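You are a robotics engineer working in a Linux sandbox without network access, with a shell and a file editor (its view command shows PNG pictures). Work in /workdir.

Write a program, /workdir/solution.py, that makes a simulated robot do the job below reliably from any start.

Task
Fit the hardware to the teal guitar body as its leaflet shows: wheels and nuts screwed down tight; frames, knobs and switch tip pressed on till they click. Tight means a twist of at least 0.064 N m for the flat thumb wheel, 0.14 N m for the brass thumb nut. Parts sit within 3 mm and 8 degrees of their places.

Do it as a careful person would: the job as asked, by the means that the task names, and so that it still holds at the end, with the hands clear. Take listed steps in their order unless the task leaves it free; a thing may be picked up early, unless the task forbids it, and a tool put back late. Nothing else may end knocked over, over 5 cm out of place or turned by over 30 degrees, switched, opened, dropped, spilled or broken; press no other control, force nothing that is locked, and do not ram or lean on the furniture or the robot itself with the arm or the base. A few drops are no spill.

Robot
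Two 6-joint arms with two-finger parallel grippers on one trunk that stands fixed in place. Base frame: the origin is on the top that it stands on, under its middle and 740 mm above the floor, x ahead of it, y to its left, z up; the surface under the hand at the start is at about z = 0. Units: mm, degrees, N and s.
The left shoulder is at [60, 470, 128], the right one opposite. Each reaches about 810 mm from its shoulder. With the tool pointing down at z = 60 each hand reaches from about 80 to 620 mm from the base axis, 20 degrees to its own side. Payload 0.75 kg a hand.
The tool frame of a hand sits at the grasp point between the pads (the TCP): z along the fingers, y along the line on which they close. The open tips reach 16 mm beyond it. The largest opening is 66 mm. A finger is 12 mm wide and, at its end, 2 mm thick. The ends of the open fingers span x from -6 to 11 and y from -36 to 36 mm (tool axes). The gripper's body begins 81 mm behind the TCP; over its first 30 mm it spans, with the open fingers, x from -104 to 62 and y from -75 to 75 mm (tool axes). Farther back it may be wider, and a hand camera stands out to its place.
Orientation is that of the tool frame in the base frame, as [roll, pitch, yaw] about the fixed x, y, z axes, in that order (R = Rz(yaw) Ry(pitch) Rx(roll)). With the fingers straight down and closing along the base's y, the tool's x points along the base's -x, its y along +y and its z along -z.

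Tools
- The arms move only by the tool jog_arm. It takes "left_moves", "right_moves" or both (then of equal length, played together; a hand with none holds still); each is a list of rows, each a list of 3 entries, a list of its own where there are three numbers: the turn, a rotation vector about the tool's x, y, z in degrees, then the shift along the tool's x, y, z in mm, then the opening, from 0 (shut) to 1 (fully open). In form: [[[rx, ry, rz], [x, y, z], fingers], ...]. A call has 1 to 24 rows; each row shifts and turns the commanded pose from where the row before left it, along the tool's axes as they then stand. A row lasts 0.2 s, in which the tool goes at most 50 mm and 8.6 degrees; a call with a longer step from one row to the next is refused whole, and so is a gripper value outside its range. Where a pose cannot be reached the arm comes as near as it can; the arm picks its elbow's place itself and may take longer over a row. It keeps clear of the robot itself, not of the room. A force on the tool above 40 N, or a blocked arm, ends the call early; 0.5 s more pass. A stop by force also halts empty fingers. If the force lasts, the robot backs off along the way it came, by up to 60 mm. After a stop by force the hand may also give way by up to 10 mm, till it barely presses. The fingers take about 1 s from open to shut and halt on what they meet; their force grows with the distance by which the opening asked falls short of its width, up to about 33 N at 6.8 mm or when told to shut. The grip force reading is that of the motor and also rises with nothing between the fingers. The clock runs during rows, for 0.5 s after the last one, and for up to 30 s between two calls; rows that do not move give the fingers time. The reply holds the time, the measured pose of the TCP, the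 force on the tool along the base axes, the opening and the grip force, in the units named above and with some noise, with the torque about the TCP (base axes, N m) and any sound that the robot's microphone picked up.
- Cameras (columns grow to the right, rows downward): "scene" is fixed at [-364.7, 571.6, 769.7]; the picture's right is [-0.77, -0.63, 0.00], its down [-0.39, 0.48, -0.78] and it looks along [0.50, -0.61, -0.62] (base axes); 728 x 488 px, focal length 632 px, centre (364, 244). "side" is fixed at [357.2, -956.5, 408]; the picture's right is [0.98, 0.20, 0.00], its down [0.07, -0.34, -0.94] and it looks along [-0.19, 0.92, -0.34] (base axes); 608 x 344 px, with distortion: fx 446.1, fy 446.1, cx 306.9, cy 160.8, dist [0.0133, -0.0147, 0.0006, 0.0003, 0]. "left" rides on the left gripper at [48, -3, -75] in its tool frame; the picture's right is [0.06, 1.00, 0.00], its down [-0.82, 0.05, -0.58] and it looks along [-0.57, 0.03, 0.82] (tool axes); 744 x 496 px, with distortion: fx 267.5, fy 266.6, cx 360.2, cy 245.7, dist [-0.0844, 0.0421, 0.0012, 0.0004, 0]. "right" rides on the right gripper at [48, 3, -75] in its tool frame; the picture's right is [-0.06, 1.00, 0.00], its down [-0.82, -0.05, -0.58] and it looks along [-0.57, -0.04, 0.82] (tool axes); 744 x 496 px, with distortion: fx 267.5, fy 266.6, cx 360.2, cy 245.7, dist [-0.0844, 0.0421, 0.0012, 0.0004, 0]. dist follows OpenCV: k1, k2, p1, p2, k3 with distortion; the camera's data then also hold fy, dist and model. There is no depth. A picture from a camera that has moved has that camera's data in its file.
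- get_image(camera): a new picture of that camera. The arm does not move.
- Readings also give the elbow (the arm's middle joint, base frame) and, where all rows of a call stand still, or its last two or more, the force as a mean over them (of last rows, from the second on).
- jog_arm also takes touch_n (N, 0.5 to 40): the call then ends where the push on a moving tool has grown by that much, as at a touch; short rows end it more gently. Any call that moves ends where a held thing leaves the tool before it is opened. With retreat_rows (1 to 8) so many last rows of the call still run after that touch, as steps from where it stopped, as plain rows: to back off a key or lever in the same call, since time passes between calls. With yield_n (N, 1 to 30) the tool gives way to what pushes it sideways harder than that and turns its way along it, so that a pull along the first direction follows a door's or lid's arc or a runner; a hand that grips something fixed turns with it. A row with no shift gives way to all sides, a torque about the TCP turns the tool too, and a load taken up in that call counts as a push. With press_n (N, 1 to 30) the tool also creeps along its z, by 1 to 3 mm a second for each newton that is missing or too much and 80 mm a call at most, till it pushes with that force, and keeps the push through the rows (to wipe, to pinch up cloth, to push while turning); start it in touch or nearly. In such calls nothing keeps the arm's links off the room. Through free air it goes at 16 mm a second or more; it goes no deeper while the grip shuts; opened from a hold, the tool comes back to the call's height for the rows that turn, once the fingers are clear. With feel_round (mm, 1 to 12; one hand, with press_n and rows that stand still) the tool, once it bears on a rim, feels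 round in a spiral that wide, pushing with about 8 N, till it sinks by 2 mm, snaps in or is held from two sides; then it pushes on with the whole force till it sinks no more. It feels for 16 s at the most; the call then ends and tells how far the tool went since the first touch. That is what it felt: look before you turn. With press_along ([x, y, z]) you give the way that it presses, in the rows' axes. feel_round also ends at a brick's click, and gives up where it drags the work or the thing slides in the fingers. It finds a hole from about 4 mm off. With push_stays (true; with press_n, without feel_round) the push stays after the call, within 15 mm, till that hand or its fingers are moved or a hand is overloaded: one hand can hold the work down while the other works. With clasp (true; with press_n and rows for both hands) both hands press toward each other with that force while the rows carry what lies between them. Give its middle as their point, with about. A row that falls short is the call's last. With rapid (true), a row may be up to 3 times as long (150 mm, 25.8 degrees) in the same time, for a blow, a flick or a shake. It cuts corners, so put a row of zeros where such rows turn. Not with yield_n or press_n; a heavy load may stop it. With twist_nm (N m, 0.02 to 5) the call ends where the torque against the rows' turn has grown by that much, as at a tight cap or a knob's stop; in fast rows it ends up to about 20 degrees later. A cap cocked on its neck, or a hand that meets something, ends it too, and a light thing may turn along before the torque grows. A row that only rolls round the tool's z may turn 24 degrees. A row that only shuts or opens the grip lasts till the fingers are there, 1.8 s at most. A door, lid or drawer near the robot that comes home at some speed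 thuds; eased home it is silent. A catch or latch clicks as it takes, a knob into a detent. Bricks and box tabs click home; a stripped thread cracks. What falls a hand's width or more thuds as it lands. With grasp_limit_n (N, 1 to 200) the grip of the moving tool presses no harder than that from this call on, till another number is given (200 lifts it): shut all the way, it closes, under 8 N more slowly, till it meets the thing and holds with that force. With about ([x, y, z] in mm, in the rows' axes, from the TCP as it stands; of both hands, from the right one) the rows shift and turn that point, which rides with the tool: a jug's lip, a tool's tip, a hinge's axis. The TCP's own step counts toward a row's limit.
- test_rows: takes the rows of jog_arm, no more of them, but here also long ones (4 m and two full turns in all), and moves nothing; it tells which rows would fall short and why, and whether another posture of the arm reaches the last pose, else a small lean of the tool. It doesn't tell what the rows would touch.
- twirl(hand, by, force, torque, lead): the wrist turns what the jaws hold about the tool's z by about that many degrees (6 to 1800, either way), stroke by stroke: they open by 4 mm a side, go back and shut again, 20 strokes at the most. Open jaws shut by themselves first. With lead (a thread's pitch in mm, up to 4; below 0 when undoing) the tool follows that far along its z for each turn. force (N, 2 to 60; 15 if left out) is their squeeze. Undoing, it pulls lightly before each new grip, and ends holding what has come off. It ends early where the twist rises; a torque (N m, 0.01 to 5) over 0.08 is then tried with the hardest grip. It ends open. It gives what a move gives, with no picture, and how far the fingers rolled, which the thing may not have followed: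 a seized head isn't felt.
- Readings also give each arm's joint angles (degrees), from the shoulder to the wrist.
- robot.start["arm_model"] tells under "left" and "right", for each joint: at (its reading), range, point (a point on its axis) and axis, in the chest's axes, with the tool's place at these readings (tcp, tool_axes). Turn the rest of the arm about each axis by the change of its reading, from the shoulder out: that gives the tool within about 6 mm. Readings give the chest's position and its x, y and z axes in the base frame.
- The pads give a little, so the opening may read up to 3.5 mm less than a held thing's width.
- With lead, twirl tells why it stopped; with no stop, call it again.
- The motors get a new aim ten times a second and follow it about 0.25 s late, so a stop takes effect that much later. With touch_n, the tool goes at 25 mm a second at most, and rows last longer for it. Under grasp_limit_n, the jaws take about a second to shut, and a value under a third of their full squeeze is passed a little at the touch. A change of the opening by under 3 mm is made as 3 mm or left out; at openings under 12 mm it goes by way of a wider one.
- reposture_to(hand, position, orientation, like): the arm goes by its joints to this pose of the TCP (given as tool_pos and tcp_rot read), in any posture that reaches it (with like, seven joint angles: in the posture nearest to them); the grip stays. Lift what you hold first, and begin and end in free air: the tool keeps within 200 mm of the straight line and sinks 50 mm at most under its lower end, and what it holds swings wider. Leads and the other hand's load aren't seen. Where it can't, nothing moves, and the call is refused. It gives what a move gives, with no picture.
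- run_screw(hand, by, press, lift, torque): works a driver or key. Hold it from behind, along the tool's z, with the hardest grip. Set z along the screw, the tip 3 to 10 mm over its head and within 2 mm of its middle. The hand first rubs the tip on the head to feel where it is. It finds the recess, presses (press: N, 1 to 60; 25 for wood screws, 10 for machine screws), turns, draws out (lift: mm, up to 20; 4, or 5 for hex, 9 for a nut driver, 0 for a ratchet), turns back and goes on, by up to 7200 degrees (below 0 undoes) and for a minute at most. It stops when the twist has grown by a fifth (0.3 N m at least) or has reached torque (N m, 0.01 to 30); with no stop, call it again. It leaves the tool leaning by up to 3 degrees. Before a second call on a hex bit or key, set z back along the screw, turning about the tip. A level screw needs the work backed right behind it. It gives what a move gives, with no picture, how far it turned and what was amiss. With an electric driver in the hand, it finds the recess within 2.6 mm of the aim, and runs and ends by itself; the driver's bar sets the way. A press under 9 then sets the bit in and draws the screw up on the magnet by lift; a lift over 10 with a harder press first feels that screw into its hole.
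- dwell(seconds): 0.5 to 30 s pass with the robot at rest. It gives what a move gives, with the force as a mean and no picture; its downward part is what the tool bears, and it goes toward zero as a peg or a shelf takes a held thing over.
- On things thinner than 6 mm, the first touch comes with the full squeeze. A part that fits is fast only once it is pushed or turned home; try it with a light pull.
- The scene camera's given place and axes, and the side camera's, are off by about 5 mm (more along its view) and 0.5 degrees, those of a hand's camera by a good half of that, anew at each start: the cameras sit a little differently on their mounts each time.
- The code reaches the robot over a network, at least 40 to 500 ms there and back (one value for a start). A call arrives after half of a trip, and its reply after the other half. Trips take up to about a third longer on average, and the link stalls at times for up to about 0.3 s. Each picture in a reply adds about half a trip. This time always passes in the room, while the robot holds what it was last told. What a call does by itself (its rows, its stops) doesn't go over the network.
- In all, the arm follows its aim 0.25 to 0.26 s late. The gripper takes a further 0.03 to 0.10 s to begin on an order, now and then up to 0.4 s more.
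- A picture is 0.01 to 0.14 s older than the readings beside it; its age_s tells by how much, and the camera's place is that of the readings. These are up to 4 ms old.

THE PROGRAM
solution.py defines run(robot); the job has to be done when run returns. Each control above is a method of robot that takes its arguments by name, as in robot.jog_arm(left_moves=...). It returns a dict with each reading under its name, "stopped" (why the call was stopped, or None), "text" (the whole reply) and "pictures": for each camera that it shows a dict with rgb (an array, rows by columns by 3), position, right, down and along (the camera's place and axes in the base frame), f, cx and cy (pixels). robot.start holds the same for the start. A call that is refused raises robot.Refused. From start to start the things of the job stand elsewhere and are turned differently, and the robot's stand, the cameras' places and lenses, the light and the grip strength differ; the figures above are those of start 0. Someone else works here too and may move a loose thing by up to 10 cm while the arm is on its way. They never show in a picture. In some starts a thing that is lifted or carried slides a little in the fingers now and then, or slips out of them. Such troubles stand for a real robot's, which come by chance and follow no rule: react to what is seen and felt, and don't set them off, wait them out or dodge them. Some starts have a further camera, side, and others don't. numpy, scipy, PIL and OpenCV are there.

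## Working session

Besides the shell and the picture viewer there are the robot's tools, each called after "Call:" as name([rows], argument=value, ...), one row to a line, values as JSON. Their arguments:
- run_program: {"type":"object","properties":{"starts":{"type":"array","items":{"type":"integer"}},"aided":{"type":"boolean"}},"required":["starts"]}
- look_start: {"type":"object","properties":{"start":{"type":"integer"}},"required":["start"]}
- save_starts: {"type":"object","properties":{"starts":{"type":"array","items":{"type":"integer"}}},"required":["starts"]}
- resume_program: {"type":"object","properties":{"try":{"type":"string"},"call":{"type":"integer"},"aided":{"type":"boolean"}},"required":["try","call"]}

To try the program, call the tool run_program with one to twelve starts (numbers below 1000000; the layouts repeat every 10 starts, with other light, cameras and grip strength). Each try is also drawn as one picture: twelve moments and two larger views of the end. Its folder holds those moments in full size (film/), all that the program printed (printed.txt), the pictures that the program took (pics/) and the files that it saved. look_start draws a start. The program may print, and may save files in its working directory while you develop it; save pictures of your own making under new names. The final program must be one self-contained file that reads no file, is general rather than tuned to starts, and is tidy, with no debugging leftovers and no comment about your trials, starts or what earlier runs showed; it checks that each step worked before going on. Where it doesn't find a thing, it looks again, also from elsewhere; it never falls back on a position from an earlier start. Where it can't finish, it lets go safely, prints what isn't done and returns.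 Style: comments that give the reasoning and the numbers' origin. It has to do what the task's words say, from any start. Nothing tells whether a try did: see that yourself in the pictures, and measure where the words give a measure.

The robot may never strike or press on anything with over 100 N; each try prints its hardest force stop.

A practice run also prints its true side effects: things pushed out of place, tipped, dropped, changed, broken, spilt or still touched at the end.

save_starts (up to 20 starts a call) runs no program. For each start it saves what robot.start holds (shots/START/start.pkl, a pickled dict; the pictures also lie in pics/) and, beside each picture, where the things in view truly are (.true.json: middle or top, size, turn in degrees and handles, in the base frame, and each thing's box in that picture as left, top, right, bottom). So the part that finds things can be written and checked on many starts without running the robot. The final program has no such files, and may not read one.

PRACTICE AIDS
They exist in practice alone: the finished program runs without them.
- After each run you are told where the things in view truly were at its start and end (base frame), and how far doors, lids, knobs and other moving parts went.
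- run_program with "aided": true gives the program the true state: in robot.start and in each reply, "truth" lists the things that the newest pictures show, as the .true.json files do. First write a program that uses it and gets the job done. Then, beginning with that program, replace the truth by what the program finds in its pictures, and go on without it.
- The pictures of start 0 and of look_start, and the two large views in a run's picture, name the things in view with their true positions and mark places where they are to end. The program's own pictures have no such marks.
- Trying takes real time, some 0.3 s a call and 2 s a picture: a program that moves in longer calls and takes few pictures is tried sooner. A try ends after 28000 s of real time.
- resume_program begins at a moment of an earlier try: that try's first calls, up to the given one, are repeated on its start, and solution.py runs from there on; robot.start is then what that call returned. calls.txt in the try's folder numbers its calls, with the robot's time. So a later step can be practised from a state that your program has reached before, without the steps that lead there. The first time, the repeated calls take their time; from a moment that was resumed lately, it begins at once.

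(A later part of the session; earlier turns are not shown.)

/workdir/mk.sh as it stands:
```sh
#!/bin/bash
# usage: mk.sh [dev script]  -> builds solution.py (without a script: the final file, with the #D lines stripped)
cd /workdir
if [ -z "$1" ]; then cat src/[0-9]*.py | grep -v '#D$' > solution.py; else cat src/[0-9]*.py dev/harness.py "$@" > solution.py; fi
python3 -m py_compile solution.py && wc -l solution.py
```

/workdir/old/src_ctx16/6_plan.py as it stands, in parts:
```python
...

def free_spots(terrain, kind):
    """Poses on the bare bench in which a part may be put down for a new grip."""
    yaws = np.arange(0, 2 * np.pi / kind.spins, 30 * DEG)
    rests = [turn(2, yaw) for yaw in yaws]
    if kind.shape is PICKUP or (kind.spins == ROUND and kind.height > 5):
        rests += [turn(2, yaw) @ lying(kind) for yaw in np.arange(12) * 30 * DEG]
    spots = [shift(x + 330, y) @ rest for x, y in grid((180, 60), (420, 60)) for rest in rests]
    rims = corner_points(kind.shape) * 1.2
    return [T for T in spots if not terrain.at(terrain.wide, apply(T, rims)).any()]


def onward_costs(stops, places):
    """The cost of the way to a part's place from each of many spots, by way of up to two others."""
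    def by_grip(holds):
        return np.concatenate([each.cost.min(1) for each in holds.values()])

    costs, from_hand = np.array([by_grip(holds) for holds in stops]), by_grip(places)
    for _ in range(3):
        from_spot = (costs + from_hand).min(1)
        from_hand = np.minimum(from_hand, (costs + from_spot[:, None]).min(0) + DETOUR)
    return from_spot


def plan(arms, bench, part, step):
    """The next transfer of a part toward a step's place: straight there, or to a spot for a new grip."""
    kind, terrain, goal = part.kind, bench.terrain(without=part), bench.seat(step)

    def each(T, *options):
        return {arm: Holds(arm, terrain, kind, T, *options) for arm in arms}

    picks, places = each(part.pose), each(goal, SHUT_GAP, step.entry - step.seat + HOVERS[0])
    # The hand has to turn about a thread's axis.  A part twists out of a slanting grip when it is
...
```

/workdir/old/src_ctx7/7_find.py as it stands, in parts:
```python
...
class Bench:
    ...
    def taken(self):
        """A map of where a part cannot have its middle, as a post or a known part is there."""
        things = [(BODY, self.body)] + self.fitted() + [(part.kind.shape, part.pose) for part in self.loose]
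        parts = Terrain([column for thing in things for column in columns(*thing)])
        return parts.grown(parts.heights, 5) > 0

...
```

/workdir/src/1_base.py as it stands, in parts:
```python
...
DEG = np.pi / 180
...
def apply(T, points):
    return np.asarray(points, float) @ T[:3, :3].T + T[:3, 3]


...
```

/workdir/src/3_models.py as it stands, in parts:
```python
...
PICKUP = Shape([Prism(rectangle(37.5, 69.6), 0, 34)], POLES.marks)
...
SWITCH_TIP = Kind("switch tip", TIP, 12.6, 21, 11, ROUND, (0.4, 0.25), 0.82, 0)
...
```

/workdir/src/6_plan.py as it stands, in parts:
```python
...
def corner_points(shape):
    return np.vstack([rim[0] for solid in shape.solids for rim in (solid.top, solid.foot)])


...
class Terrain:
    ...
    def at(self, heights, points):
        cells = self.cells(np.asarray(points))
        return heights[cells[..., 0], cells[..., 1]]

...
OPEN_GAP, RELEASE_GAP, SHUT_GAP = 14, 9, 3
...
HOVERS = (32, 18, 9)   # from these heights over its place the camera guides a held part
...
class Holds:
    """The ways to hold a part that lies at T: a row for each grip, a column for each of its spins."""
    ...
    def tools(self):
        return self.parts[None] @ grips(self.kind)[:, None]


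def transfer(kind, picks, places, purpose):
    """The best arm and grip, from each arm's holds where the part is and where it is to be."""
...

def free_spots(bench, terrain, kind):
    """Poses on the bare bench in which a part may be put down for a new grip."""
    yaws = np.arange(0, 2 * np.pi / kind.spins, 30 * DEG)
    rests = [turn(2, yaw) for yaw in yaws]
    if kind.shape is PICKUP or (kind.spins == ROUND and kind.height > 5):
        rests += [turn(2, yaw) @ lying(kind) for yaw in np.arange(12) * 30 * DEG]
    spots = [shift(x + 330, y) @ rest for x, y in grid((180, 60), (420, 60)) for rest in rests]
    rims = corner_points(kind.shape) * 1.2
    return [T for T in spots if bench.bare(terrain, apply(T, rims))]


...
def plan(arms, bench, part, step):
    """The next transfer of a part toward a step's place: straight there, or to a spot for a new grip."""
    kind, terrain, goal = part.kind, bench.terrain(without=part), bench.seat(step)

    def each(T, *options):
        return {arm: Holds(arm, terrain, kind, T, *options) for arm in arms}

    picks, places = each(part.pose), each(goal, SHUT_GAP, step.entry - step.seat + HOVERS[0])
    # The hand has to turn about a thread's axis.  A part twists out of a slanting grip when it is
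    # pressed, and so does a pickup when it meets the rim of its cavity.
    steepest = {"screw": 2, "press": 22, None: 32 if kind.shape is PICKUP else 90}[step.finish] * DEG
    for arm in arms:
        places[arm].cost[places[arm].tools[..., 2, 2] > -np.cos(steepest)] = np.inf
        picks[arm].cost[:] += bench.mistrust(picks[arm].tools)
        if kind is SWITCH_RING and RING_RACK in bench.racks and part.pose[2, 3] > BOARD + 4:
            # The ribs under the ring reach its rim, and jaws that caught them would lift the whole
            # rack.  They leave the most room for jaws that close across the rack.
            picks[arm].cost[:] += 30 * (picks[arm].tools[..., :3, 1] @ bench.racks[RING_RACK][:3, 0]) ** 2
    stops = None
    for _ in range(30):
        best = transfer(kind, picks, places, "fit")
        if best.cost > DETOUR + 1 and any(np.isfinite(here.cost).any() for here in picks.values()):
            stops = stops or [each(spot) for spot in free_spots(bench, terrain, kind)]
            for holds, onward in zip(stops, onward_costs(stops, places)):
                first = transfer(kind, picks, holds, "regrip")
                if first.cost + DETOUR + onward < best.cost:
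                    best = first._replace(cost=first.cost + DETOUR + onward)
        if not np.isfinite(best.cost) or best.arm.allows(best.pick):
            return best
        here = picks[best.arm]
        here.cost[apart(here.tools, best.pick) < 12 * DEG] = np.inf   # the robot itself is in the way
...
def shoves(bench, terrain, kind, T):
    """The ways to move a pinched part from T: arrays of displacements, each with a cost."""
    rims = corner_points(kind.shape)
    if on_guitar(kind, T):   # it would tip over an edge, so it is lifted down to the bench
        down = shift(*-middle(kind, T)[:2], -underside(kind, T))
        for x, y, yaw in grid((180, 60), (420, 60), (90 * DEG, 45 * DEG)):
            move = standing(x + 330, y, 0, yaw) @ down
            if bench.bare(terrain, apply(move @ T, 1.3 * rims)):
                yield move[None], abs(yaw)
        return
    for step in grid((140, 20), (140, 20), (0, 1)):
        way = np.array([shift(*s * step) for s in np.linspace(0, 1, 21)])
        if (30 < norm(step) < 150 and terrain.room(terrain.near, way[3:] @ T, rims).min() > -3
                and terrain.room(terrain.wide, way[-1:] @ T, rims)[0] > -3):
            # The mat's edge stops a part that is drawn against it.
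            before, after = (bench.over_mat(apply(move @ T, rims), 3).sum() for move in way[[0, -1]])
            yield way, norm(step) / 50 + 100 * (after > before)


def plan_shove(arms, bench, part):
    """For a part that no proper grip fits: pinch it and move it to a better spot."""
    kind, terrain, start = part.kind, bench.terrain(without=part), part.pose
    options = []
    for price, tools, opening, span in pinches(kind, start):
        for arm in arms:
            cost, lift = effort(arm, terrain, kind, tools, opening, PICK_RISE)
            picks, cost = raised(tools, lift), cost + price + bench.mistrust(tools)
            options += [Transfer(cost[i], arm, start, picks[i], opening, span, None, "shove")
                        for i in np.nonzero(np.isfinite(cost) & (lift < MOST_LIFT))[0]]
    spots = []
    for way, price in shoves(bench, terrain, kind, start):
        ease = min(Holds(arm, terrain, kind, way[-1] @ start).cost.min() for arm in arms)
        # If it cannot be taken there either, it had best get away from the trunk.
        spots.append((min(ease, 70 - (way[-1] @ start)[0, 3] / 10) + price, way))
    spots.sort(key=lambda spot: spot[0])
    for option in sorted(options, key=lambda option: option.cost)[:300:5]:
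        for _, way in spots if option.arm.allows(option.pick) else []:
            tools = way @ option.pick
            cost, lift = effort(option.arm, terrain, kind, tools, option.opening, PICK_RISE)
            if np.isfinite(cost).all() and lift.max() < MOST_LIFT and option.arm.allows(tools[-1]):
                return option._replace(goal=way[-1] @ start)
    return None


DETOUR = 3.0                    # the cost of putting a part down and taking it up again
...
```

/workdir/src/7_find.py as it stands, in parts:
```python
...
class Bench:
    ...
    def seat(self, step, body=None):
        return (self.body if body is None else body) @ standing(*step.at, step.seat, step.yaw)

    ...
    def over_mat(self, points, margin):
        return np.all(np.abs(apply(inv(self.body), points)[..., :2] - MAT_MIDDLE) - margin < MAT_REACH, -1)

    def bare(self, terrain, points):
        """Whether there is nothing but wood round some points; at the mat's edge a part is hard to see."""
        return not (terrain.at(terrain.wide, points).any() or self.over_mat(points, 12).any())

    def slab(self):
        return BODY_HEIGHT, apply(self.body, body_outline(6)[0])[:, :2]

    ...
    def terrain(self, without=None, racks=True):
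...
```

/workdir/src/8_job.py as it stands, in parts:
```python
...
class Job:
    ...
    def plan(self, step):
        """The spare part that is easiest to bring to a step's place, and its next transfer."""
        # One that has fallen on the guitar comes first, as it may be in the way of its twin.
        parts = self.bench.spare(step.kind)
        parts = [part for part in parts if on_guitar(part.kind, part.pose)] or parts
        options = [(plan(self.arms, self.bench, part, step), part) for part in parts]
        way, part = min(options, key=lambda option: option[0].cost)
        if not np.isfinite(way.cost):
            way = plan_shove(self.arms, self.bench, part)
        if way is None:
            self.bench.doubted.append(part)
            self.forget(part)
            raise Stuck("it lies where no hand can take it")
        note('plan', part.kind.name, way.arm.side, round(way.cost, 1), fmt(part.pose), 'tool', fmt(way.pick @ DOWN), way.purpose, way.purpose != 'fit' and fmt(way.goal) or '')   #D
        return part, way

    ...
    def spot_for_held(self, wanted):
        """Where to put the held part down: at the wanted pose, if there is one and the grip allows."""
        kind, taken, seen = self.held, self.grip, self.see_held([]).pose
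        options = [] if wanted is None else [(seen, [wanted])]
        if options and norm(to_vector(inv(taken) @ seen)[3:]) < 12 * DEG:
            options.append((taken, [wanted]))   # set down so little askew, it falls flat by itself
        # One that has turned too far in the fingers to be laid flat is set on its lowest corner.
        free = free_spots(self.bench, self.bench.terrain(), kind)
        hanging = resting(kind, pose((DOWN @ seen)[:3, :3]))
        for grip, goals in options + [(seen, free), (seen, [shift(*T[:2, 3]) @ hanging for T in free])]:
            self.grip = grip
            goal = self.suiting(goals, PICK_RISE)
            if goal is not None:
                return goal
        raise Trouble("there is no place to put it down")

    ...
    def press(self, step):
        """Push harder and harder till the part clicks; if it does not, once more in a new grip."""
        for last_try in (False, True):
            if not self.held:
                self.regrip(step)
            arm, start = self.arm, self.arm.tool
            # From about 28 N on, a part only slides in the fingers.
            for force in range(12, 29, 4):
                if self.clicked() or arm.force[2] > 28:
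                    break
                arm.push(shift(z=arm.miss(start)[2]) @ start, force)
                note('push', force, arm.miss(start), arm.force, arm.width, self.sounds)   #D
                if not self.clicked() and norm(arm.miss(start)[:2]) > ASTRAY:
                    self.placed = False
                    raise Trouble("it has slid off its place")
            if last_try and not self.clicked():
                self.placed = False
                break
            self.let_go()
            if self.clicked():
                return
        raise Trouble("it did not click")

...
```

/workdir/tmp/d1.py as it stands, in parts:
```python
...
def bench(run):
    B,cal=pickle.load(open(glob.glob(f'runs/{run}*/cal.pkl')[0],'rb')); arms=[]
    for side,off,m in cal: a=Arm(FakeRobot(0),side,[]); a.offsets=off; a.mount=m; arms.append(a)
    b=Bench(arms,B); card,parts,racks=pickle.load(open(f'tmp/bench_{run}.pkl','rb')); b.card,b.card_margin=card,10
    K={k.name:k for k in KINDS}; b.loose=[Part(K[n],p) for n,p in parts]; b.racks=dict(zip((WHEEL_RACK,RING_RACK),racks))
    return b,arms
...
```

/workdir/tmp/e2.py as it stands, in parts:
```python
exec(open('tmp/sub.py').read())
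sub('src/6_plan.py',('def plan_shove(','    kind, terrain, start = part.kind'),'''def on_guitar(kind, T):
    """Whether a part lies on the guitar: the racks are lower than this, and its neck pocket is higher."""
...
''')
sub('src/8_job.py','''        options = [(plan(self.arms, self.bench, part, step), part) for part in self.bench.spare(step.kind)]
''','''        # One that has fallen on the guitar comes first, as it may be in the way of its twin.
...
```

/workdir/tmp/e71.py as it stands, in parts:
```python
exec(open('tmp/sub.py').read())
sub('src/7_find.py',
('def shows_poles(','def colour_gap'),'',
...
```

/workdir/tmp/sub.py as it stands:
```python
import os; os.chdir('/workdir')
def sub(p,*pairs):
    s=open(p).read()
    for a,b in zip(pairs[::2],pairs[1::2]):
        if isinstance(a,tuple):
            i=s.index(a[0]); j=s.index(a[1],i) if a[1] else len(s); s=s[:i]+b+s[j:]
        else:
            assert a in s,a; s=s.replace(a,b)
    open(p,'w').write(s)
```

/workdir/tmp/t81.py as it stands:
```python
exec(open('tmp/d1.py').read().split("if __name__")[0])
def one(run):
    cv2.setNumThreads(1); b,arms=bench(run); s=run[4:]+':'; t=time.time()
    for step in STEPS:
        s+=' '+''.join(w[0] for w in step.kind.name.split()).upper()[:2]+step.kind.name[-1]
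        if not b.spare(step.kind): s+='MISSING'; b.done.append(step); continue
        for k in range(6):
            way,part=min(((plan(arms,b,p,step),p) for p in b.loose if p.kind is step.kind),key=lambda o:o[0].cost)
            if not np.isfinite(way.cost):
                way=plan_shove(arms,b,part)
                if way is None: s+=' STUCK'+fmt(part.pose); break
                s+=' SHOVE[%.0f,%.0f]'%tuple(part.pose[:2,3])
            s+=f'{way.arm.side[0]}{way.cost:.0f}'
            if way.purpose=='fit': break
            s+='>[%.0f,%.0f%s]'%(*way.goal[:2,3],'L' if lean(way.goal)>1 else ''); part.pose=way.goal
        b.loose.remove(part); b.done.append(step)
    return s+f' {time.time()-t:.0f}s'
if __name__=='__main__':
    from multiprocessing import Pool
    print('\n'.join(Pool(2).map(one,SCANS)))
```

```bash
cd /workdir && grep -n "bare(\|free_spots\|plan_shove" src/*.py tmp/t81.py && cat > tmp/e1.py <<'E'
exec(open('tmp/sub.py').read())
sub('src/6_plan.py',
'''def free_spots(bench, terrain, kind):
    """Poses on the bare bench in which a part may be put down for a new grip."""''',
'''def free_spots(terrain, kind):
    """Poses on the bench in which a part may be put down for a new grip."""''',
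'''    return [T for T in spots if bench.bare(terrain, apply(T, rims))]
''','''    return [T for T in spots if not terrain.at(terrain.wide, apply(T, rims)).any()]


def stopovers(arms, bench, terrain, kind):
    """Each arm's holds at each free spot; one on the mat has to save a few detours to be taken."""
    for spot in free_spots(terrain, kind):
        holds = {arm: Holds(arm, terrain, kind, spot) for arm in arms}
        for each in holds.values():
            each.cost += 3 * DETOUR * bench.by_mat(kind, spot)
        yield holds


def seatings(arms, bench, terrain, step):
    """Each arm's holds for a part at a step's place."""
    kind, rise = step.kind, step.entry - step.seat + HOVERS[0]
    holds = {arm: Holds(arm, terrain, kind, bench.seat(step), SHUT_GAP, rise) for arm in arms}
    # The hand has to turn about a thread's axis.  A part twists out of a slanting grip when it is
    # pressed, and so does a pickup when it meets the rim of its cavity.
    steepest = {"screw": 2, "press": 22, None: 32 if kind.shape is PICKUP else 90}[step.finish] * DEG
    for each in holds.values():
        each.cost[each.tools[..., 2, 2] > -np.cos(steepest)] = np.inf
    return holds
''',
('    kind, terrain, goal = part.kind, bench.terrain(without=part), bench.seat(step)\n','        picks[arm].cost[:] += bench.mistrust'),
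'''    kind, terrain = part.kind, bench.terrain(without=part)
    picks = {arm: Holds(arm, terrain, kind, part.pose) for arm in arms}
    places = seatings(arms, bench, terrain, step)
    for arm in arms:
''',
'stops or [each(spot) for spot in free_spots(bench, terrain, kind)]','stops or list(stopovers(arms, bench, terrain, kind))',
'''            if bench.bare(terrain, apply(move @ T, 1.3 * rims)):
''','''            if not (terrain.at(terrain.wide, apply(move @ T, 1.3 * rims)).any()
                    or bench.by_mat(kind, move @ T)):
''',
'def plan_shove(arms, bench, part):','def plan_shove(arms, bench, part, step):',
'''    spots = []
    for way, price in shoves(bench, terrain, kind, start):
        ease = min(Holds(arm, terrain, kind, way[-1] @ start).cost.min() for arm in arms)
''','''    spots, places = [], seatings(arms, bench, terrain, step)
    for way, price in shoves(bench, terrain, kind, start):
        picks = {arm: Holds(arm, terrain, kind, way[-1] @ start) for arm in arms}
        ease = min(transfer(kind, picks, places, "fit").cost,
                   *(holds.cost.min() + 2 * DETOUR for holds in picks.values()))
''')
sub('src/7_find.py',
('    def bare(self, terrain, points):','    def slab(self)'),
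'''    def by_mat(self, kind, T):
        """Whether a part is on the mat or close to it, where it may stand askew and is hard to see."""
        return self.over_mat(apply(T, corner_points(kind.shape)), 14).any()

''')
sub('src/8_job.py','plan_shove(self.arms, self.bench, part)','plan_shove(self.arms, self.bench, part, step)',
'        free = free_spots(self.bench, self.bench.terrain(), kind)\n',
'        free = [T for T in free_spots(self.bench.terrain(), kind) if not self.bench.by_mat(kind, T)]\n',
'''        """Push harder and harder till the part clicks; if it does not, once more in a new grip."""
        for last_try in (False, True):
''','''        """Push harder and harder till the part clicks; if it does not, once more in a new grip.

        The tip needs little force.  If it does not click it is beside its lever, and would fall.
        """
        for last_try in (step.kind is SWITCH_TIP, True):
''')
sub('tmp/t81.py','plan_shove(arms,b,part)','plan_shove(arms,b,part,step)')
E
python3 tmp/e1.py && time python3 tmp/t81.py
```

```text
src/6_plan.py:195:def free_spots(bench, terrain, kind):
src/6_plan.py:203:    return [T for T in spots if bench.bare(terrain, apply(T, rims))]
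src/6_plan.py:240:            stops = stops or [each(spot) for spot in free_spots(bench, terrain, kind)]
src/6_plan.py:289:            if bench.bare(terrain, apply(move @ T, 1.3 * rims)):
src/6_plan.py:301:def plan_shove(arms, bench, part):
src/7_find.py:420:    def bare(self, terrain, points):
src/8_job.py:171:            way = plan_shove(self.arms, self.bench, part)
src/8_job.py:298:        free = free_spots(self.bench, self.bench.terrain(), kind)
tmp/t81.py:10:                way=plan_shove(arms,b,part)
start0: SPpl2 BPpl2 PFel1 PFel3 TWlr1 TWlr1 Ter2 Ber0 TNtr0 TNtr1 SRgl0 Pdl0 STpr20>[515,-411L]r17>[450,-360]r6>[150,0]l2 BKbr0 BKbr1 GKbr0 GKbr1 11s
start11: SPpl0 BPpl2 PFel1 PFel4 TWlr1 TWlr1 Ter0 Be SHOVE[139,-21]r4>[139,-161]r3 TNtr4>[510,-420]r0 TNtr5>[510,-420]r0 SRgl0 Pdl0 STpr17>[270,-420]r6>[150,60]l1 BKbr0 BKbr0 GKbr0 GKbr5>[510,-420]r0 34s
start2: SPpl0 BPpl2 PFel1 PFer8>[270,-420]r1 TWlr1 TWlr1 Ter0 Ber3 TNtr0 TNtr1 SRgl1 Pdl0 STpr18>[510,-420]r6>[150,0]l2 BKbr0 BKbr1 GKbr0 GKbr0 8s
start13: SPpl0 BPpl3 PFel1 PFel3 TWlr1 TWlr1 Ter0 Ber5 TNtr1 TNtr1 SRgl0 Pdl0 STp SHOVE[319,-393]r1>[279,-393L]r20>[515,-411L]r17>[270,-420]r6>[150,0]l2 BKbr8>[510,-420]r0 BKbr8>[510,-420]r0 GKbr0 GKbr1 26s
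start4: SPpl0 BPpl2 PFel1 PFel3 TWlr1 TWlr1 Ter0 Ber0 TNtr0 TNtr1 SRgl0 Pdl0 STpr17>[330,-360]r6>[150,-60]l2 BKbr0 BKbr1 GKbr0 GKbr3 8s
start15: SPpl0 BPpl2 PFel1 PFel3 TWlr1 TWlr1 Ter0 Be SHOVE[130,-141]r2>[150,-201]r0 TNtr4 TNtr6>[510,-360]r0 SRgl0 Pdl0 STpr21>[160,-0L]l16>[400,240L]l11>[270,300]l0 BKbr0 BKbr0 GKbr0 GKbr0 22s
start6: SPpl0 BPpl4 PFel3 PFer11>[510,-360]r1 TWlr1 TWlr1 Ter0 Be SHOVE[89,-129]r6>[129,-189]r1 TNtr0 TNtr4>[510,-360]r0 SRgl0 Pdl0 STpMISSING BKbr0 BKbr7>[330,-300]r0 GKbr0 GKbr0 16s
start17: SPpl0 BPp SHOVE[27,145]l9>[127,245]l2 PFel1 PFel3 TWlr1 TWlr1 Ter0 Ber0 TNtr0 TNtr5>[510,-360]r0 SRgl1 Pdl0 STpr20>[505,-411L]r17>[330,-420]r6>[150,60]l1 BKbr0 BKbr1 GKbr0 GKbr1 21s
start8: SPpl9>[450,240]l0 BPp SHOVE[98,298]l2>[138,298]l2 PFel1 PFel3 TWlr1 TWlr1 Ter0 Ber1 TNtr0 TNtr1 SRgl0 Pdl0 STpr29>[510,-430L]r17>[450,-360]r6>[150,0]l1 BKbr0 BKbr2 GKbr1 GKbr9>[450,-360]r0 21s
start19: SPp SHOVE[61,273]l3>[121,273]l0 BPpl4 PFel1 PFel3 TWlr1 TWlr1 Ter1 Ber0 TNtr0 TNtr0 SRgl2 Pdl0 STp SHOVE[98,-369]r5>[158,-329L]r17>[450,-360]r5>[150,0]l1 BKbr0 BKbr0 GKbr0 GKbr0 9s
real	1m35.578s
user	2m54.219s
sys	0m1.536s
```

```bash
cd /workdir && sed -i 's/^WHICH = .*/WHICH = range(4); STOP = False/' dev/fall.py && ./mk.sh dev/fall.py
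```

```text
2746 solution.py
```

Call:
run_program(starts=[190,191,192,193,194,195,196,197], aided=true)

```text
start 190: the program ran to its end; ended at 750 s after 540 calls; force stops 0; side effects: none; picture: runs/040_start190/film.png
truly, at the start (base frame, mm): silver pickup middle [85.0, 195.0, 17.0], turned 68.0 degrees; black pickup middle [299.0, 230.0, 17.0], turned -29.0 degrees; silver bridge middle [535.0, -346.0, 7.0], turned 93.0 degrees; black tailpiece middle [76.0, -309.0, 6.0], turned -106.0 degrees; black switch ring middle [432.0, 236.0, 16.0], turned -91.0 degrees; white pickguard middle [432.0, 341.0, 16.0], turned -91.0 degrees; cream pickup frame middle [195.0, 278.0, 5.0], turned -61.0 degrees; cream pickup frame middle [315.0, 327.0, 5.0], turned -68.0 degrees; flat thumb wheel middle [363.0, -299.0, 15.0], turned -94.0 degrees; brass thumb nut middle [266.0, -422.0, 6.0], turned -98.0 degrees; flat thumb wheel middle [418.0, -302.0, 15.0], turned -94.0 degrees; brass thumb nut middle [332.0, -426.0, 12.0], turned 137.0 degrees; gold guitar knob middle [191.0, -454.0, 8.0], turned -104.0 degrees; gold guitar knob middle [245.0, -258.0, 8.0], turned -179.0 degrees; black guitar knob middle [138.0, -103.0, 8.0], turned 57.0 degrees; black guitar knob middle [520.0, -270.0, 8.0], turned 73.0 degrees
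truly, at the end (base frame, mm): silver pickup middle [340.0, 28.0, 41.0], turned -90.0 degrees; black pickup middle [341.0, -59.0, 41.0], turned -90.0 degrees; silver bridge middle [535.0, -346.0, 7.0], turned 93.0 degrees; black tailpiece middle [76.0, -309.0, 6.0], turned -106.0 degrees; black switch ring middle [432.0, 236.0, 16.0], turned -91.0 degrees; white pickguard middle [432.0, 341.0, 16.0], turned -91.0 degrees; cream pickup frame middle [340.0, 102.0, 37.0], turned 175.0 degrees; cream pickup frame middle [340.0, 28.0, 47.0], turned -90.0 degrees; flat thumb wheel middle [363.0, -299.0, 15.0], turned -94.0 degrees; brass thumb nut middle [266.0, -422.0, 6.0], turned -98.0 degrees; flat thumb wheel middle [418.0, -302.0, 15.0], turned -94.0 degrees; brass thumb nut middle [332.0, -426.0, 12.0], turned 137.0 degrees; gold guitar knob middle [191.0, -454.0, 8.0], turned -104.0 degrees; gold guitar knob middle [245.0, -258.0, 8.0], turned -179.0 degrees; black guitar knob middle [138.0, -103.0, 8.0], turned 57.0 degrees; black guitar knob middle [520.0, -270.0, 8.0], turned 73.0 degrees
failed 3 it lies where no hand can take it

start 191: the program ran to its end; ended at 657 s after 434 calls; force stops 0; side effects: none; picture: runs/040_start191/film.png
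truly, at the start (base frame, mm): silver pickup middle [317.0, 229.0, 17.0], turned -28.0 degrees; black pickup middle [203.0, 268.0, 17.0], turned -9.0 degrees; silver bridge middle [135.0, -20.0, 7.0], turned 168.0 degrees; black tailpiece middle [255.0, -274.0, 6.0], turned -74.0 degrees; black switch ring middle [450.0, 240.0, 16.0], turned -90.0 degrees; white pickguard middle [448.0, 345.0, 16.0], turned -90.0 degrees; cream pickup frame middle [558.0, 315.0, 5.0], turned 170.0 degrees; cream pickup frame middle [293.0, 336.0, 5.0], turned -142.0 degrees; flat thumb wheel middle [355.0, -311.0, 15.0], turned -92.0 degrees; brass thumb nut middle [544.0, -246.0, 6.0], turned -36.0 degrees; flat thumb wheel middle [410.0, -313.0, 15.0], turned -92.0 degrees; brass thumb nut middle [72.0, -254.0, 6.0], turned 99.0 degrees; gold guitar knob middle [604.0, -350.0, 8.0], turned -155.0 degrees; gold guitar knob middle [47.0, -192.0, 8.0], turned -124.0 degrees; black guitar knob middle [133.0, -267.0, 8.0], turned -155.0 degrees; black guitar knob middle [521.0, -364.0, 8.0], turned -93.0 degrees
truly, at the end (base frame, mm): silver pickup middle [340.0, 29.0, 41.0], turned 90.0 degrees; black pickup middle [340.0, -58.0, 41.0], turned 90.0 degrees; silver bridge middle [135.0, -20.0, 7.0], turned 168.0 degrees; black tailpiece middle [255.0, -274.0, 6.0], turned -74.0 degrees; black switch ring middle [450.0, 240.0, 16.0], turned -90.0 degrees; white pickguard middle [448.0, 345.0, 16.0], turned -90.0 degrees; cream pickup frame middle [340.0, 28.0, 47.0], turned -90.0 degrees; cream pickup frame middle [340.0, -58.0, 47.0], turned 91.0 degrees; flat thumb wheel middle [355.0, -311.0, 15.0], turned -92.0 degrees; brass thumb nut middle [544.0, -246.0, 6.0], turned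 -36.0 degrees; flat thumb wheel middle [410.0, -313.0, 15.0], turned -92.0 degrees; brass thumb nut middle [72.0, -254.0, 6.0], turned 99.0 degrees; gold guitar knob middle [604.0, -350.0, 8.0], turned -155.0 degrees; gold guitar knob middle [47.0, -192.0, 8.0], turned -124.0 degrees; black guitar knob middle [133.0, -267.0, 8.0], turned -155.0 degrees; black guitar knob middle [521.0, -364.0, 8.0], turned -93.0 degrees

start 192: the program ran to its end; ended at 811 s after 522 calls; force stops 0; side effects: none; picture: runs/040_start192/film.png
truly, at the start (base frame, mm): silver pickup middle [120.0, 267.0, 17.0], turned -97.0 degrees; black pickup middle [390.0, 264.0, 17.0], turned 2.0 degrees; silver bridge middle [71.0, -316.0, 7.0], turned -71.0 degrees; black tailpiece middle [250.0, -329.0, 6.0], turned -86.0 degrees; black switch ring middle [496.0, 251.0, 16.0], turned -88.0 degrees; white pickguard middle [490.0, 356.0, 16.0], turned -88.0 degrees; cream pickup frame middle [109.0, -3.0, 5.0], turned -113.0 degrees; cream pickup frame middle [276.0, 237.0, 5.0], turned -67.0 degrees; flat thumb wheel middle [365.0, -305.0, 15.0], turned -90.0 degrees; brass thumb nut middle [328.0, -373.0, 6.0], turned 16.0 degrees; flat thumb wheel middle [420.0, -305.0, 15.0], turned -90.0 degrees; brass thumb nut middle [180.0, -263.0, 6.0], turned -74.0 degrees; gold guitar knob middle [520.0, -454.0, 8.0], turned 127.0 degrees; gold guitar knob middle [136.0, -186.0, 8.0], turned -154.0 degrees; black guitar knob middle [545.0, -349.0, 8.0], turned 35.0 degrees; black guitar knob middle [183.0, -383.0, 8.0], turned 148.0 degrees
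truly, at the end (base frame, mm): silver pickup middle [340.0, 28.0, 41.0], turned -89.0 degrees; black pickup middle [340.0, -59.0, 41.0], turned 90.0 degrees; silver bridge middle [71.0, -316.0, 7.0], turned -71.0 degrees; black tailpiece middle [250.0, -329.0, 6.0], turned -86.0 degrees; black switch ring middle [496.0, 251.0, 16.0], turned -88.0 degrees; white pickguard middle [490.0, 356.0, 16.0], turned -88.0 degrees; cream pickup frame middle [340.0, -58.0, 47.0], turned 90.0 degrees; cream pickup frame middle [340.0, 28.0, 47.0], turned 92.0 degrees; flat thumb wheel middle [365.0, -305.0, 15.0], turned -90.0 degrees; brass thumb nut middle [328.0, -373.0, 6.0], turned 16.0 degrees; flat thumb wheel middle [420.0, -305.0, 15.0], turned -90.0 degrees; brass thumb nut middle [180.0, -263.0, 6.0], turned -74.0 degrees; gold guitar knob middle [520.0, -454.0, 8.0], turned 127.0 degrees; gold guitar knob middle [136.0, -186.0, 8.0], turned -154.0 degrees; black guitar knob middle [545.0, -349.0, 8.0], turned 35.0 degrees; black guitar knob middle [183.0, -383.0, 8.0], turned 148.0 degrees

start 193: the program ran to its end; ended at 1488 s after 987 calls; force stops 0; side effects: none; picture: runs/040_start193/film.png
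truly, at the start (base frame, mm): silver pickup middle [136.0, 221.0, 17.0], turned -84.0 degrees; black pickup middle [259.0, 302.0, 17.0], turned -7.0 degrees; silver bridge middle [537.0, -322.0, 7.0], turned -69.0 degrees; black tailpiece middle [242.0, -353.0, 6.0], turned -96.0 degrees; black switch ring middle [434.0, 235.0, 16.0], turned -93.0 degrees; white pickguard middle [438.0, 340.0, 16.0], turned -93.0 degrees; cream pickup frame middle [345.0, 242.0, 5.0], turned -91.0 degrees; cream pickup frame middle [566.0, 279.0, 5.0], turned 84.0 degrees; flat thumb wheel middle [365.0, -305.0, 15.0], turned -90.0 degrees; brass thumb nut middle [283.0, -399.0, 6.0], turned 103.0 degrees; flat thumb wheel middle [420.0, -305.0, 15.0], turned -90.0 degrees; brass thumb nut middle [231.0, -453.0, 6.0], turned 74.0 degrees; gold guitar knob middle [133.0, -142.0, 8.0], turned 61.0 degrees; gold guitar knob middle [291.0, -302.0, 8.0], turned -88.0 degrees; black guitar knob middle [9.0, -281.0, 8.0], turned -73.0 degrees; black guitar knob middle [36.0, -175.0, 8.0], turned -143.0 degrees
truly, at the end (base frame, mm): silver pickup middle [340.0, 28.0, 41.0], turned 90.0 degrees; black pickup middle [340.0, -57.0, 41.0], turned 90.0 degrees; silver bridge middle [537.0, -322.0, 7.0], turned -69.0 degrees; black tailpiece middle [242.0, -353.0, 6.0], turned -96.0 degrees; black switch ring middle [434.0, 235.0, 16.0], turned -93.0 degrees; white pickguard middle [438.0, 340.0, 16.0], turned -93.0 degrees; cream pickup frame middle [340.0, -58.0, 47.0], turned -89.0 degrees; cream pickup frame middle [340.0, 28.0, 47.0], turned 90.0 degrees; flat thumb wheel middle [365.0, -305.0, 15.0], turned -90.0 degrees; brass thumb nut middle [283.0, -399.0, 6.0], turned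 103.0 degrees; flat thumb wheel middle [420.0, -305.0, 15.0], turned -90.0 degrees; brass thumb nut middle [231.0, -453.0, 6.0], turned 74.0 degrees; gold guitar knob middle [133.0, -142.0, 8.0], turned 61.0 degrees; gold guitar knob middle [291.0, -302.0, 8.0], turned -88.0 degrees; black guitar knob middle [9.0, -281.0, 8.0], turned -73.0 degrees; black guitar knob middle [36.0, -175.0, 8.0], turned -143.0 degrees

start 194: the program ran to its end; ended at 846 s after 579 calls; force stops 0; side effects: none; picture: runs/040_start194/film.png
truly, at the start (base frame, mm): silver pickup middle [112.0, 203.0, 17.0], turned 78.0 degrees; black pickup middle [263.0, 373.0, 17.0], turned -59.0 degrees; silver bridge middle [294.0, -290.0, 7.0], turned -63.0 degrees; black tailpiece middle [552.0, -360.0, 6.0], turned 5.0 degrees; black switch ring middle [479.0, 267.0, 16.0], turned -116.0 degrees; white pickguard middle [524.0, 362.0, 16.0], turned -116.0 degrees; cream pickup frame middle [354.0, 309.0, 5.0], turned 6.0 degrees; cream pickup frame middle [218.0, 280.0, 5.0], turned 65.0 degrees; flat thumb wheel middle [381.0, -333.0, 15.0], turned -91.0 degrees; brass thumb nut middle [206.0, -387.0, 6.0], turned 111.0 degrees; flat thumb wheel middle [436.0, -333.0, 15.0], turned -91.0 degrees; brass thumb nut middle [437.0, -433.0, 12.0], turned 139.0 degrees; gold guitar knob middle [118.0, -204.0, 8.0], turned 89.0 degrees; gold guitar knob middle [45.0, -307.0, 8.0], turned 28.0 degrees; black guitar knob middle [312.0, -416.0, 8.0], turned 13.0 degrees; black guitar knob middle [152.0, -317.0, 8.0], turned 23.0 degrees
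truly, at the end (base frame, mm): silver pickup middle [340.0, 29.0, 41.0], turned 90.0 degrees; black pickup middle [340.0, -58.0, 41.0], turned -89.0 degrees; silver bridge middle [294.0, -290.0, 7.0], turned -63.0 degrees; black tailpiece middle [552.0, -360.0, 6.0], turned 5.0 degrees; black switch ring middle [479.0, 267.0, 16.0], turned -116.0 degrees; white pickguard middle [524.0, 362.0, 16.0], turned -116.0 degrees; cream pickup frame middle [340.0, -58.0, 47.0], turned -88.0 degrees; cream pickup frame middle [340.0, 28.0, 47.0], turned 90.0 degrees; flat thumb wheel middle [381.0, -333.0, 15.0], turned -91.0 degrees; brass thumb nut middle [206.0, -387.0, 6.0], turned 111.0 degrees; flat thumb wheel middle [436.0, -333.0, 15.0], turned -91.0 degrees; brass thumb nut middle [437.0, -433.0, 12.0], turned 139.0 degrees; gold guitar knob middle [118.0, -204.0, 8.0], turned 89.0 degrees; gold guitar knob middle [45.0, -307.0, 8.0], turned 28.0 degrees; black guitar knob middle [312.0, -416.0, 8.0], turned 13.0 degrees; black guitar knob middle [152.0, -317.0, 8.0], turned 23.0 degrees

start 195: the program ran to its end; ended at 667 s after 447 calls; force stops 1, the hardest at 40 N; side effects: none; picture: runs/040_start195/film.png
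truly, at the start (base frame, mm): silver pickup middle [330.0, 239.0, 17.0], turned -125.0 degrees; black pickup middle [317.0, 393.0, 17.0], turned -52.0 degrees; silver bridge middle [131.0, -138.0, 7.0], turned 157.0 degrees; black tailpiece middle [515.0, -398.0, 6.0], turned 144.0 degrees; black switch ring middle [438.0, 228.0, 16.0], turned -88.0 degrees; white pickguard middle [433.0, 333.0, 16.0], turned -88.0 degrees; cream pickup frame middle [585.0, 360.0, 5.0], turned -134.0 degrees; cream pickup frame middle [147.0, 273.0, 5.0], turned 6.0 degrees; flat thumb wheel middle [365.0, -305.0, 15.0], turned -90.0 degrees; brass thumb nut middle [333.0, -442.0, 10.0], turned 66.0 degrees; flat thumb wheel middle [420.0, -305.0, 15.0], turned -90.0 degrees; brass thumb nut middle [523.0, -179.0, 6.0], turned -91.0 degrees; gold guitar knob middle [221.0, -373.0, 8.0], turned 99.0 degrees; gold guitar knob middle [154.0, -292.0, 8.0], turned 107.0 degrees; black guitar knob middle [213.0, -268.0, 8.0], turned -172.0 degrees; black guitar knob middle [261.0, -317.0, 8.0], turned 140.0 degrees
truly, at the end (base frame, mm): silver pickup middle [341.0, 28.0, 41.0], turned 90.0 degrees; black pickup middle [340.0, -58.0, 41.0], turned 91.0 degrees; silver bridge middle [131.0, -138.0, 7.0], turned 157.0 degrees; black tailpiece middle [515.0, -398.0, 6.0], turned 144.0 degrees; black switch ring middle [438.0, 228.0, 16.0], turned -88.0 degrees; white pickguard middle [433.0, 333.0, 16.0], turned -88.0 degrees; cream pickup frame middle [340.0, -58.0, 47.0], turned -88.0 degrees; cream pickup frame middle [340.0, 28.0, 47.0], turned 90.0 degrees; flat thumb wheel middle [365.0, -305.0, 15.0], turned -90.0 degrees; brass thumb nut middle [333.0, -442.0, 10.0],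 turned 66.0 degrees; flat thumb wheel middle [420.0, -305.0, 15.0], turned -90.0 degrees; brass thumb nut middle [523.0, -179.0, 6.0], turned -91.0 degrees; gold guitar knob middle [221.0, -373.0, 8.0], turned 99.0 degrees; gold guitar knob middle [154.0, -292.0, 8.0], turned 107.0 degrees; black guitar knob middle [213.0, -268.0, 8.0], turned -172.0 degrees; black guitar knob middle [261.0, -317.0, 8.0], turned 140.0 degrees

start 196: the program ran to its end; ended at 735 s after 560 calls; force stops 0; side effects: none; picture: runs/040_start196/film.png
truly, at the start (base frame, mm): silver pickup middle [227.0, 369.0, 17.0], turned 91.0 degrees; black pickup middle [566.0, 329.0, 17.0], turned 13.0 degrees; silver bridge middle [89.0, -123.0, 7.0], turned 156.0 degrees; black tailpiece middle [322.0, -268.0, 6.0], turned -101.0 degrees; black switch ring middle [367.0, 238.0, 16.0], turned -116.0 degrees; white pickguard middle [411.0, 333.0, 16.0], turned -116.0 degrees; cream pickup frame middle [113.0, 111.0, 5.0], turned -130.0 degrees; cream pickup frame middle [69.0, 235.0, 5.0], turned -50.0 degrees; flat thumb wheel middle [362.0, -347.0, 15.0], turned -82.0 degrees; brass thumb nut middle [516.0, -291.0, 6.0], turned -20.0 degrees; flat thumb wheel middle [416.0, -339.0, 15.0], turned -82.0 degrees; brass thumb nut middle [556.0, -419.0, 6.0], turned -85.0 degrees; gold guitar knob middle [155.0, -223.0, 8.0], turned -96.0 degrees; gold guitar knob middle [285.0, -445.0, 8.0], turned -165.0 degrees; black guitar knob middle [27.0, -316.0, 8.0], turned 139.0 degrees; black guitar knob middle [267.0, -354.0, 8.0], turned -40.0 degrees
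truly, at the end (base frame, mm): silver pickup middle [340.0, 28.0, 41.0], turned 90.0 degrees; black pickup middle [340.0, -57.0, 41.0], turned -90.0 degrees; silver bridge middle [89.0, -123.0, 7.0], turned 156.0 degrees; black tailpiece middle [322.0, -268.0, 6.0], turned -101.0 degrees; black switch ring middle [369.0, 238.0, 16.0], turned -116.0 degrees; white pickguard middle [464.0, 306.0, 5.0], turned 75.0 degrees; cream pickup frame middle [340.0, -58.0, 47.0], turned 90.0 degrees; cream pickup frame middle [340.0, 28.0, 47.0], turned -90.0 degrees; flat thumb wheel middle [361.0, -347.0, 15.0], turned -82.0 degrees; brass thumb nut middle [516.0, -291.0, 6.0], turned -20.0 degrees; flat thumb wheel middle [416.0, -340.0, 15.0], turned -82.0 degrees; brass thumb nut middle [556.0, -419.0, 6.0], turned -85.0 degrees; gold guitar knob middle [155.0, -223.0, 8.0], turned -96.0 degrees; gold guitar knob middle [285.0, -445.0, 8.0], turned -165.0 degrees; black guitar knob middle [27.0, -316.0, 8.0], turned 139.0 degrees; black guitar knob middle [267.0, -354.0, 8.0], turned -40.0 degrees

start 197: the program ran to its end; ended at 652 s after 485 calls; force stops 0; side effects: none; picture: runs/040_start197/film.png
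truly, at the start (base frame, mm): silver pickup middle [244.0, 285.0, 17.0], turned -107.0 degrees; black pickup middle [29.0, 142.0, 17.0], turned -146.0 degrees; silver bridge middle [254.0, -284.0, 7.0], turned -100.0 degrees; black tailpiece middle [256.0, -332.0, 6.0], turned -89.0 degrees; black switch ring middle [453.0, 262.0, 16.0], turned -96.0 degrees; white pickguard middle [463.0, 366.0, 16.0], turned -96.0 degrees; cream pickup frame middle [352.0, 229.0, 5.0], turned -86.0 degrees; cream pickup frame middle [336.0, 323.0, 5.0], turned -174.0 degrees; flat thumb wheel middle [377.0, -333.0, 15.0], turned -80.0 degrees; brass thumb nut middle [72.0, -223.0, 6.0], turned 127.0 degrees; flat thumb wheel middle [432.0, -324.0, 15.0], turned -80.0 degrees; brass thumb nut middle [423.0, -446.0, 12.0], turned -120.0 degrees; gold guitar knob middle [546.0, -351.0, 8.0], turned -14.0 degrees; gold guitar knob middle [268.0, -444.0, 8.0], turned -33.0 degrees; black guitar knob middle [151.0, -120.0, 8.0], turned 11.0 degrees; black guitar knob middle [189.0, -380.0, 8.0], turned -100.0 degrees
truly, at the end (base frame, mm): silver pickup middle [340.0, 28.0, 41.0], turned -90.0 degrees; black pickup middle [340.0, -58.0, 41.0], turned 91.0 degrees; silver bridge middle [254.0, -284.0, 7.0], turned -100.0 degrees; black tailpiece middle [256.0, -332.0, 6.0], turned -89.0 degrees; black switch ring middle [453.0, 262.0, 16.0], turned -96.0 degrees; white pickguard middle [463.0, 366.0, 16.0], turned -96.0 degrees; cream pickup frame middle [340.0, -58.0, 47.0], turned -87.0 degrees; cream pickup frame middle [340.0, 28.0, 47.0], turned -90.0 degrees; flat thumb wheel middle [377.0, -333.0, 15.0], turned -80.0 degrees; brass thumb nut middle [72.0, -223.0, 6.0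], turned 127.0 degrees; flat thumb wheel middle [432.0, -324.0, 15.0], turned -80.0 degrees; brass thumb nut middle [423.0, -446.0, 12.0], turned -120.0 degrees; gold guitar knob middle [546.0, -351.0, 8.0], turned -14.0 degrees; gold guitar knob middle [268.0, -444.0, 8.0], turned -33.0 degrees; black guitar knob middle [151.0, -120.0, 8.0], turned 11.0 degrees; black guitar knob middle [189.0, -380.0, 8.0], turned -100.0 degrees
```

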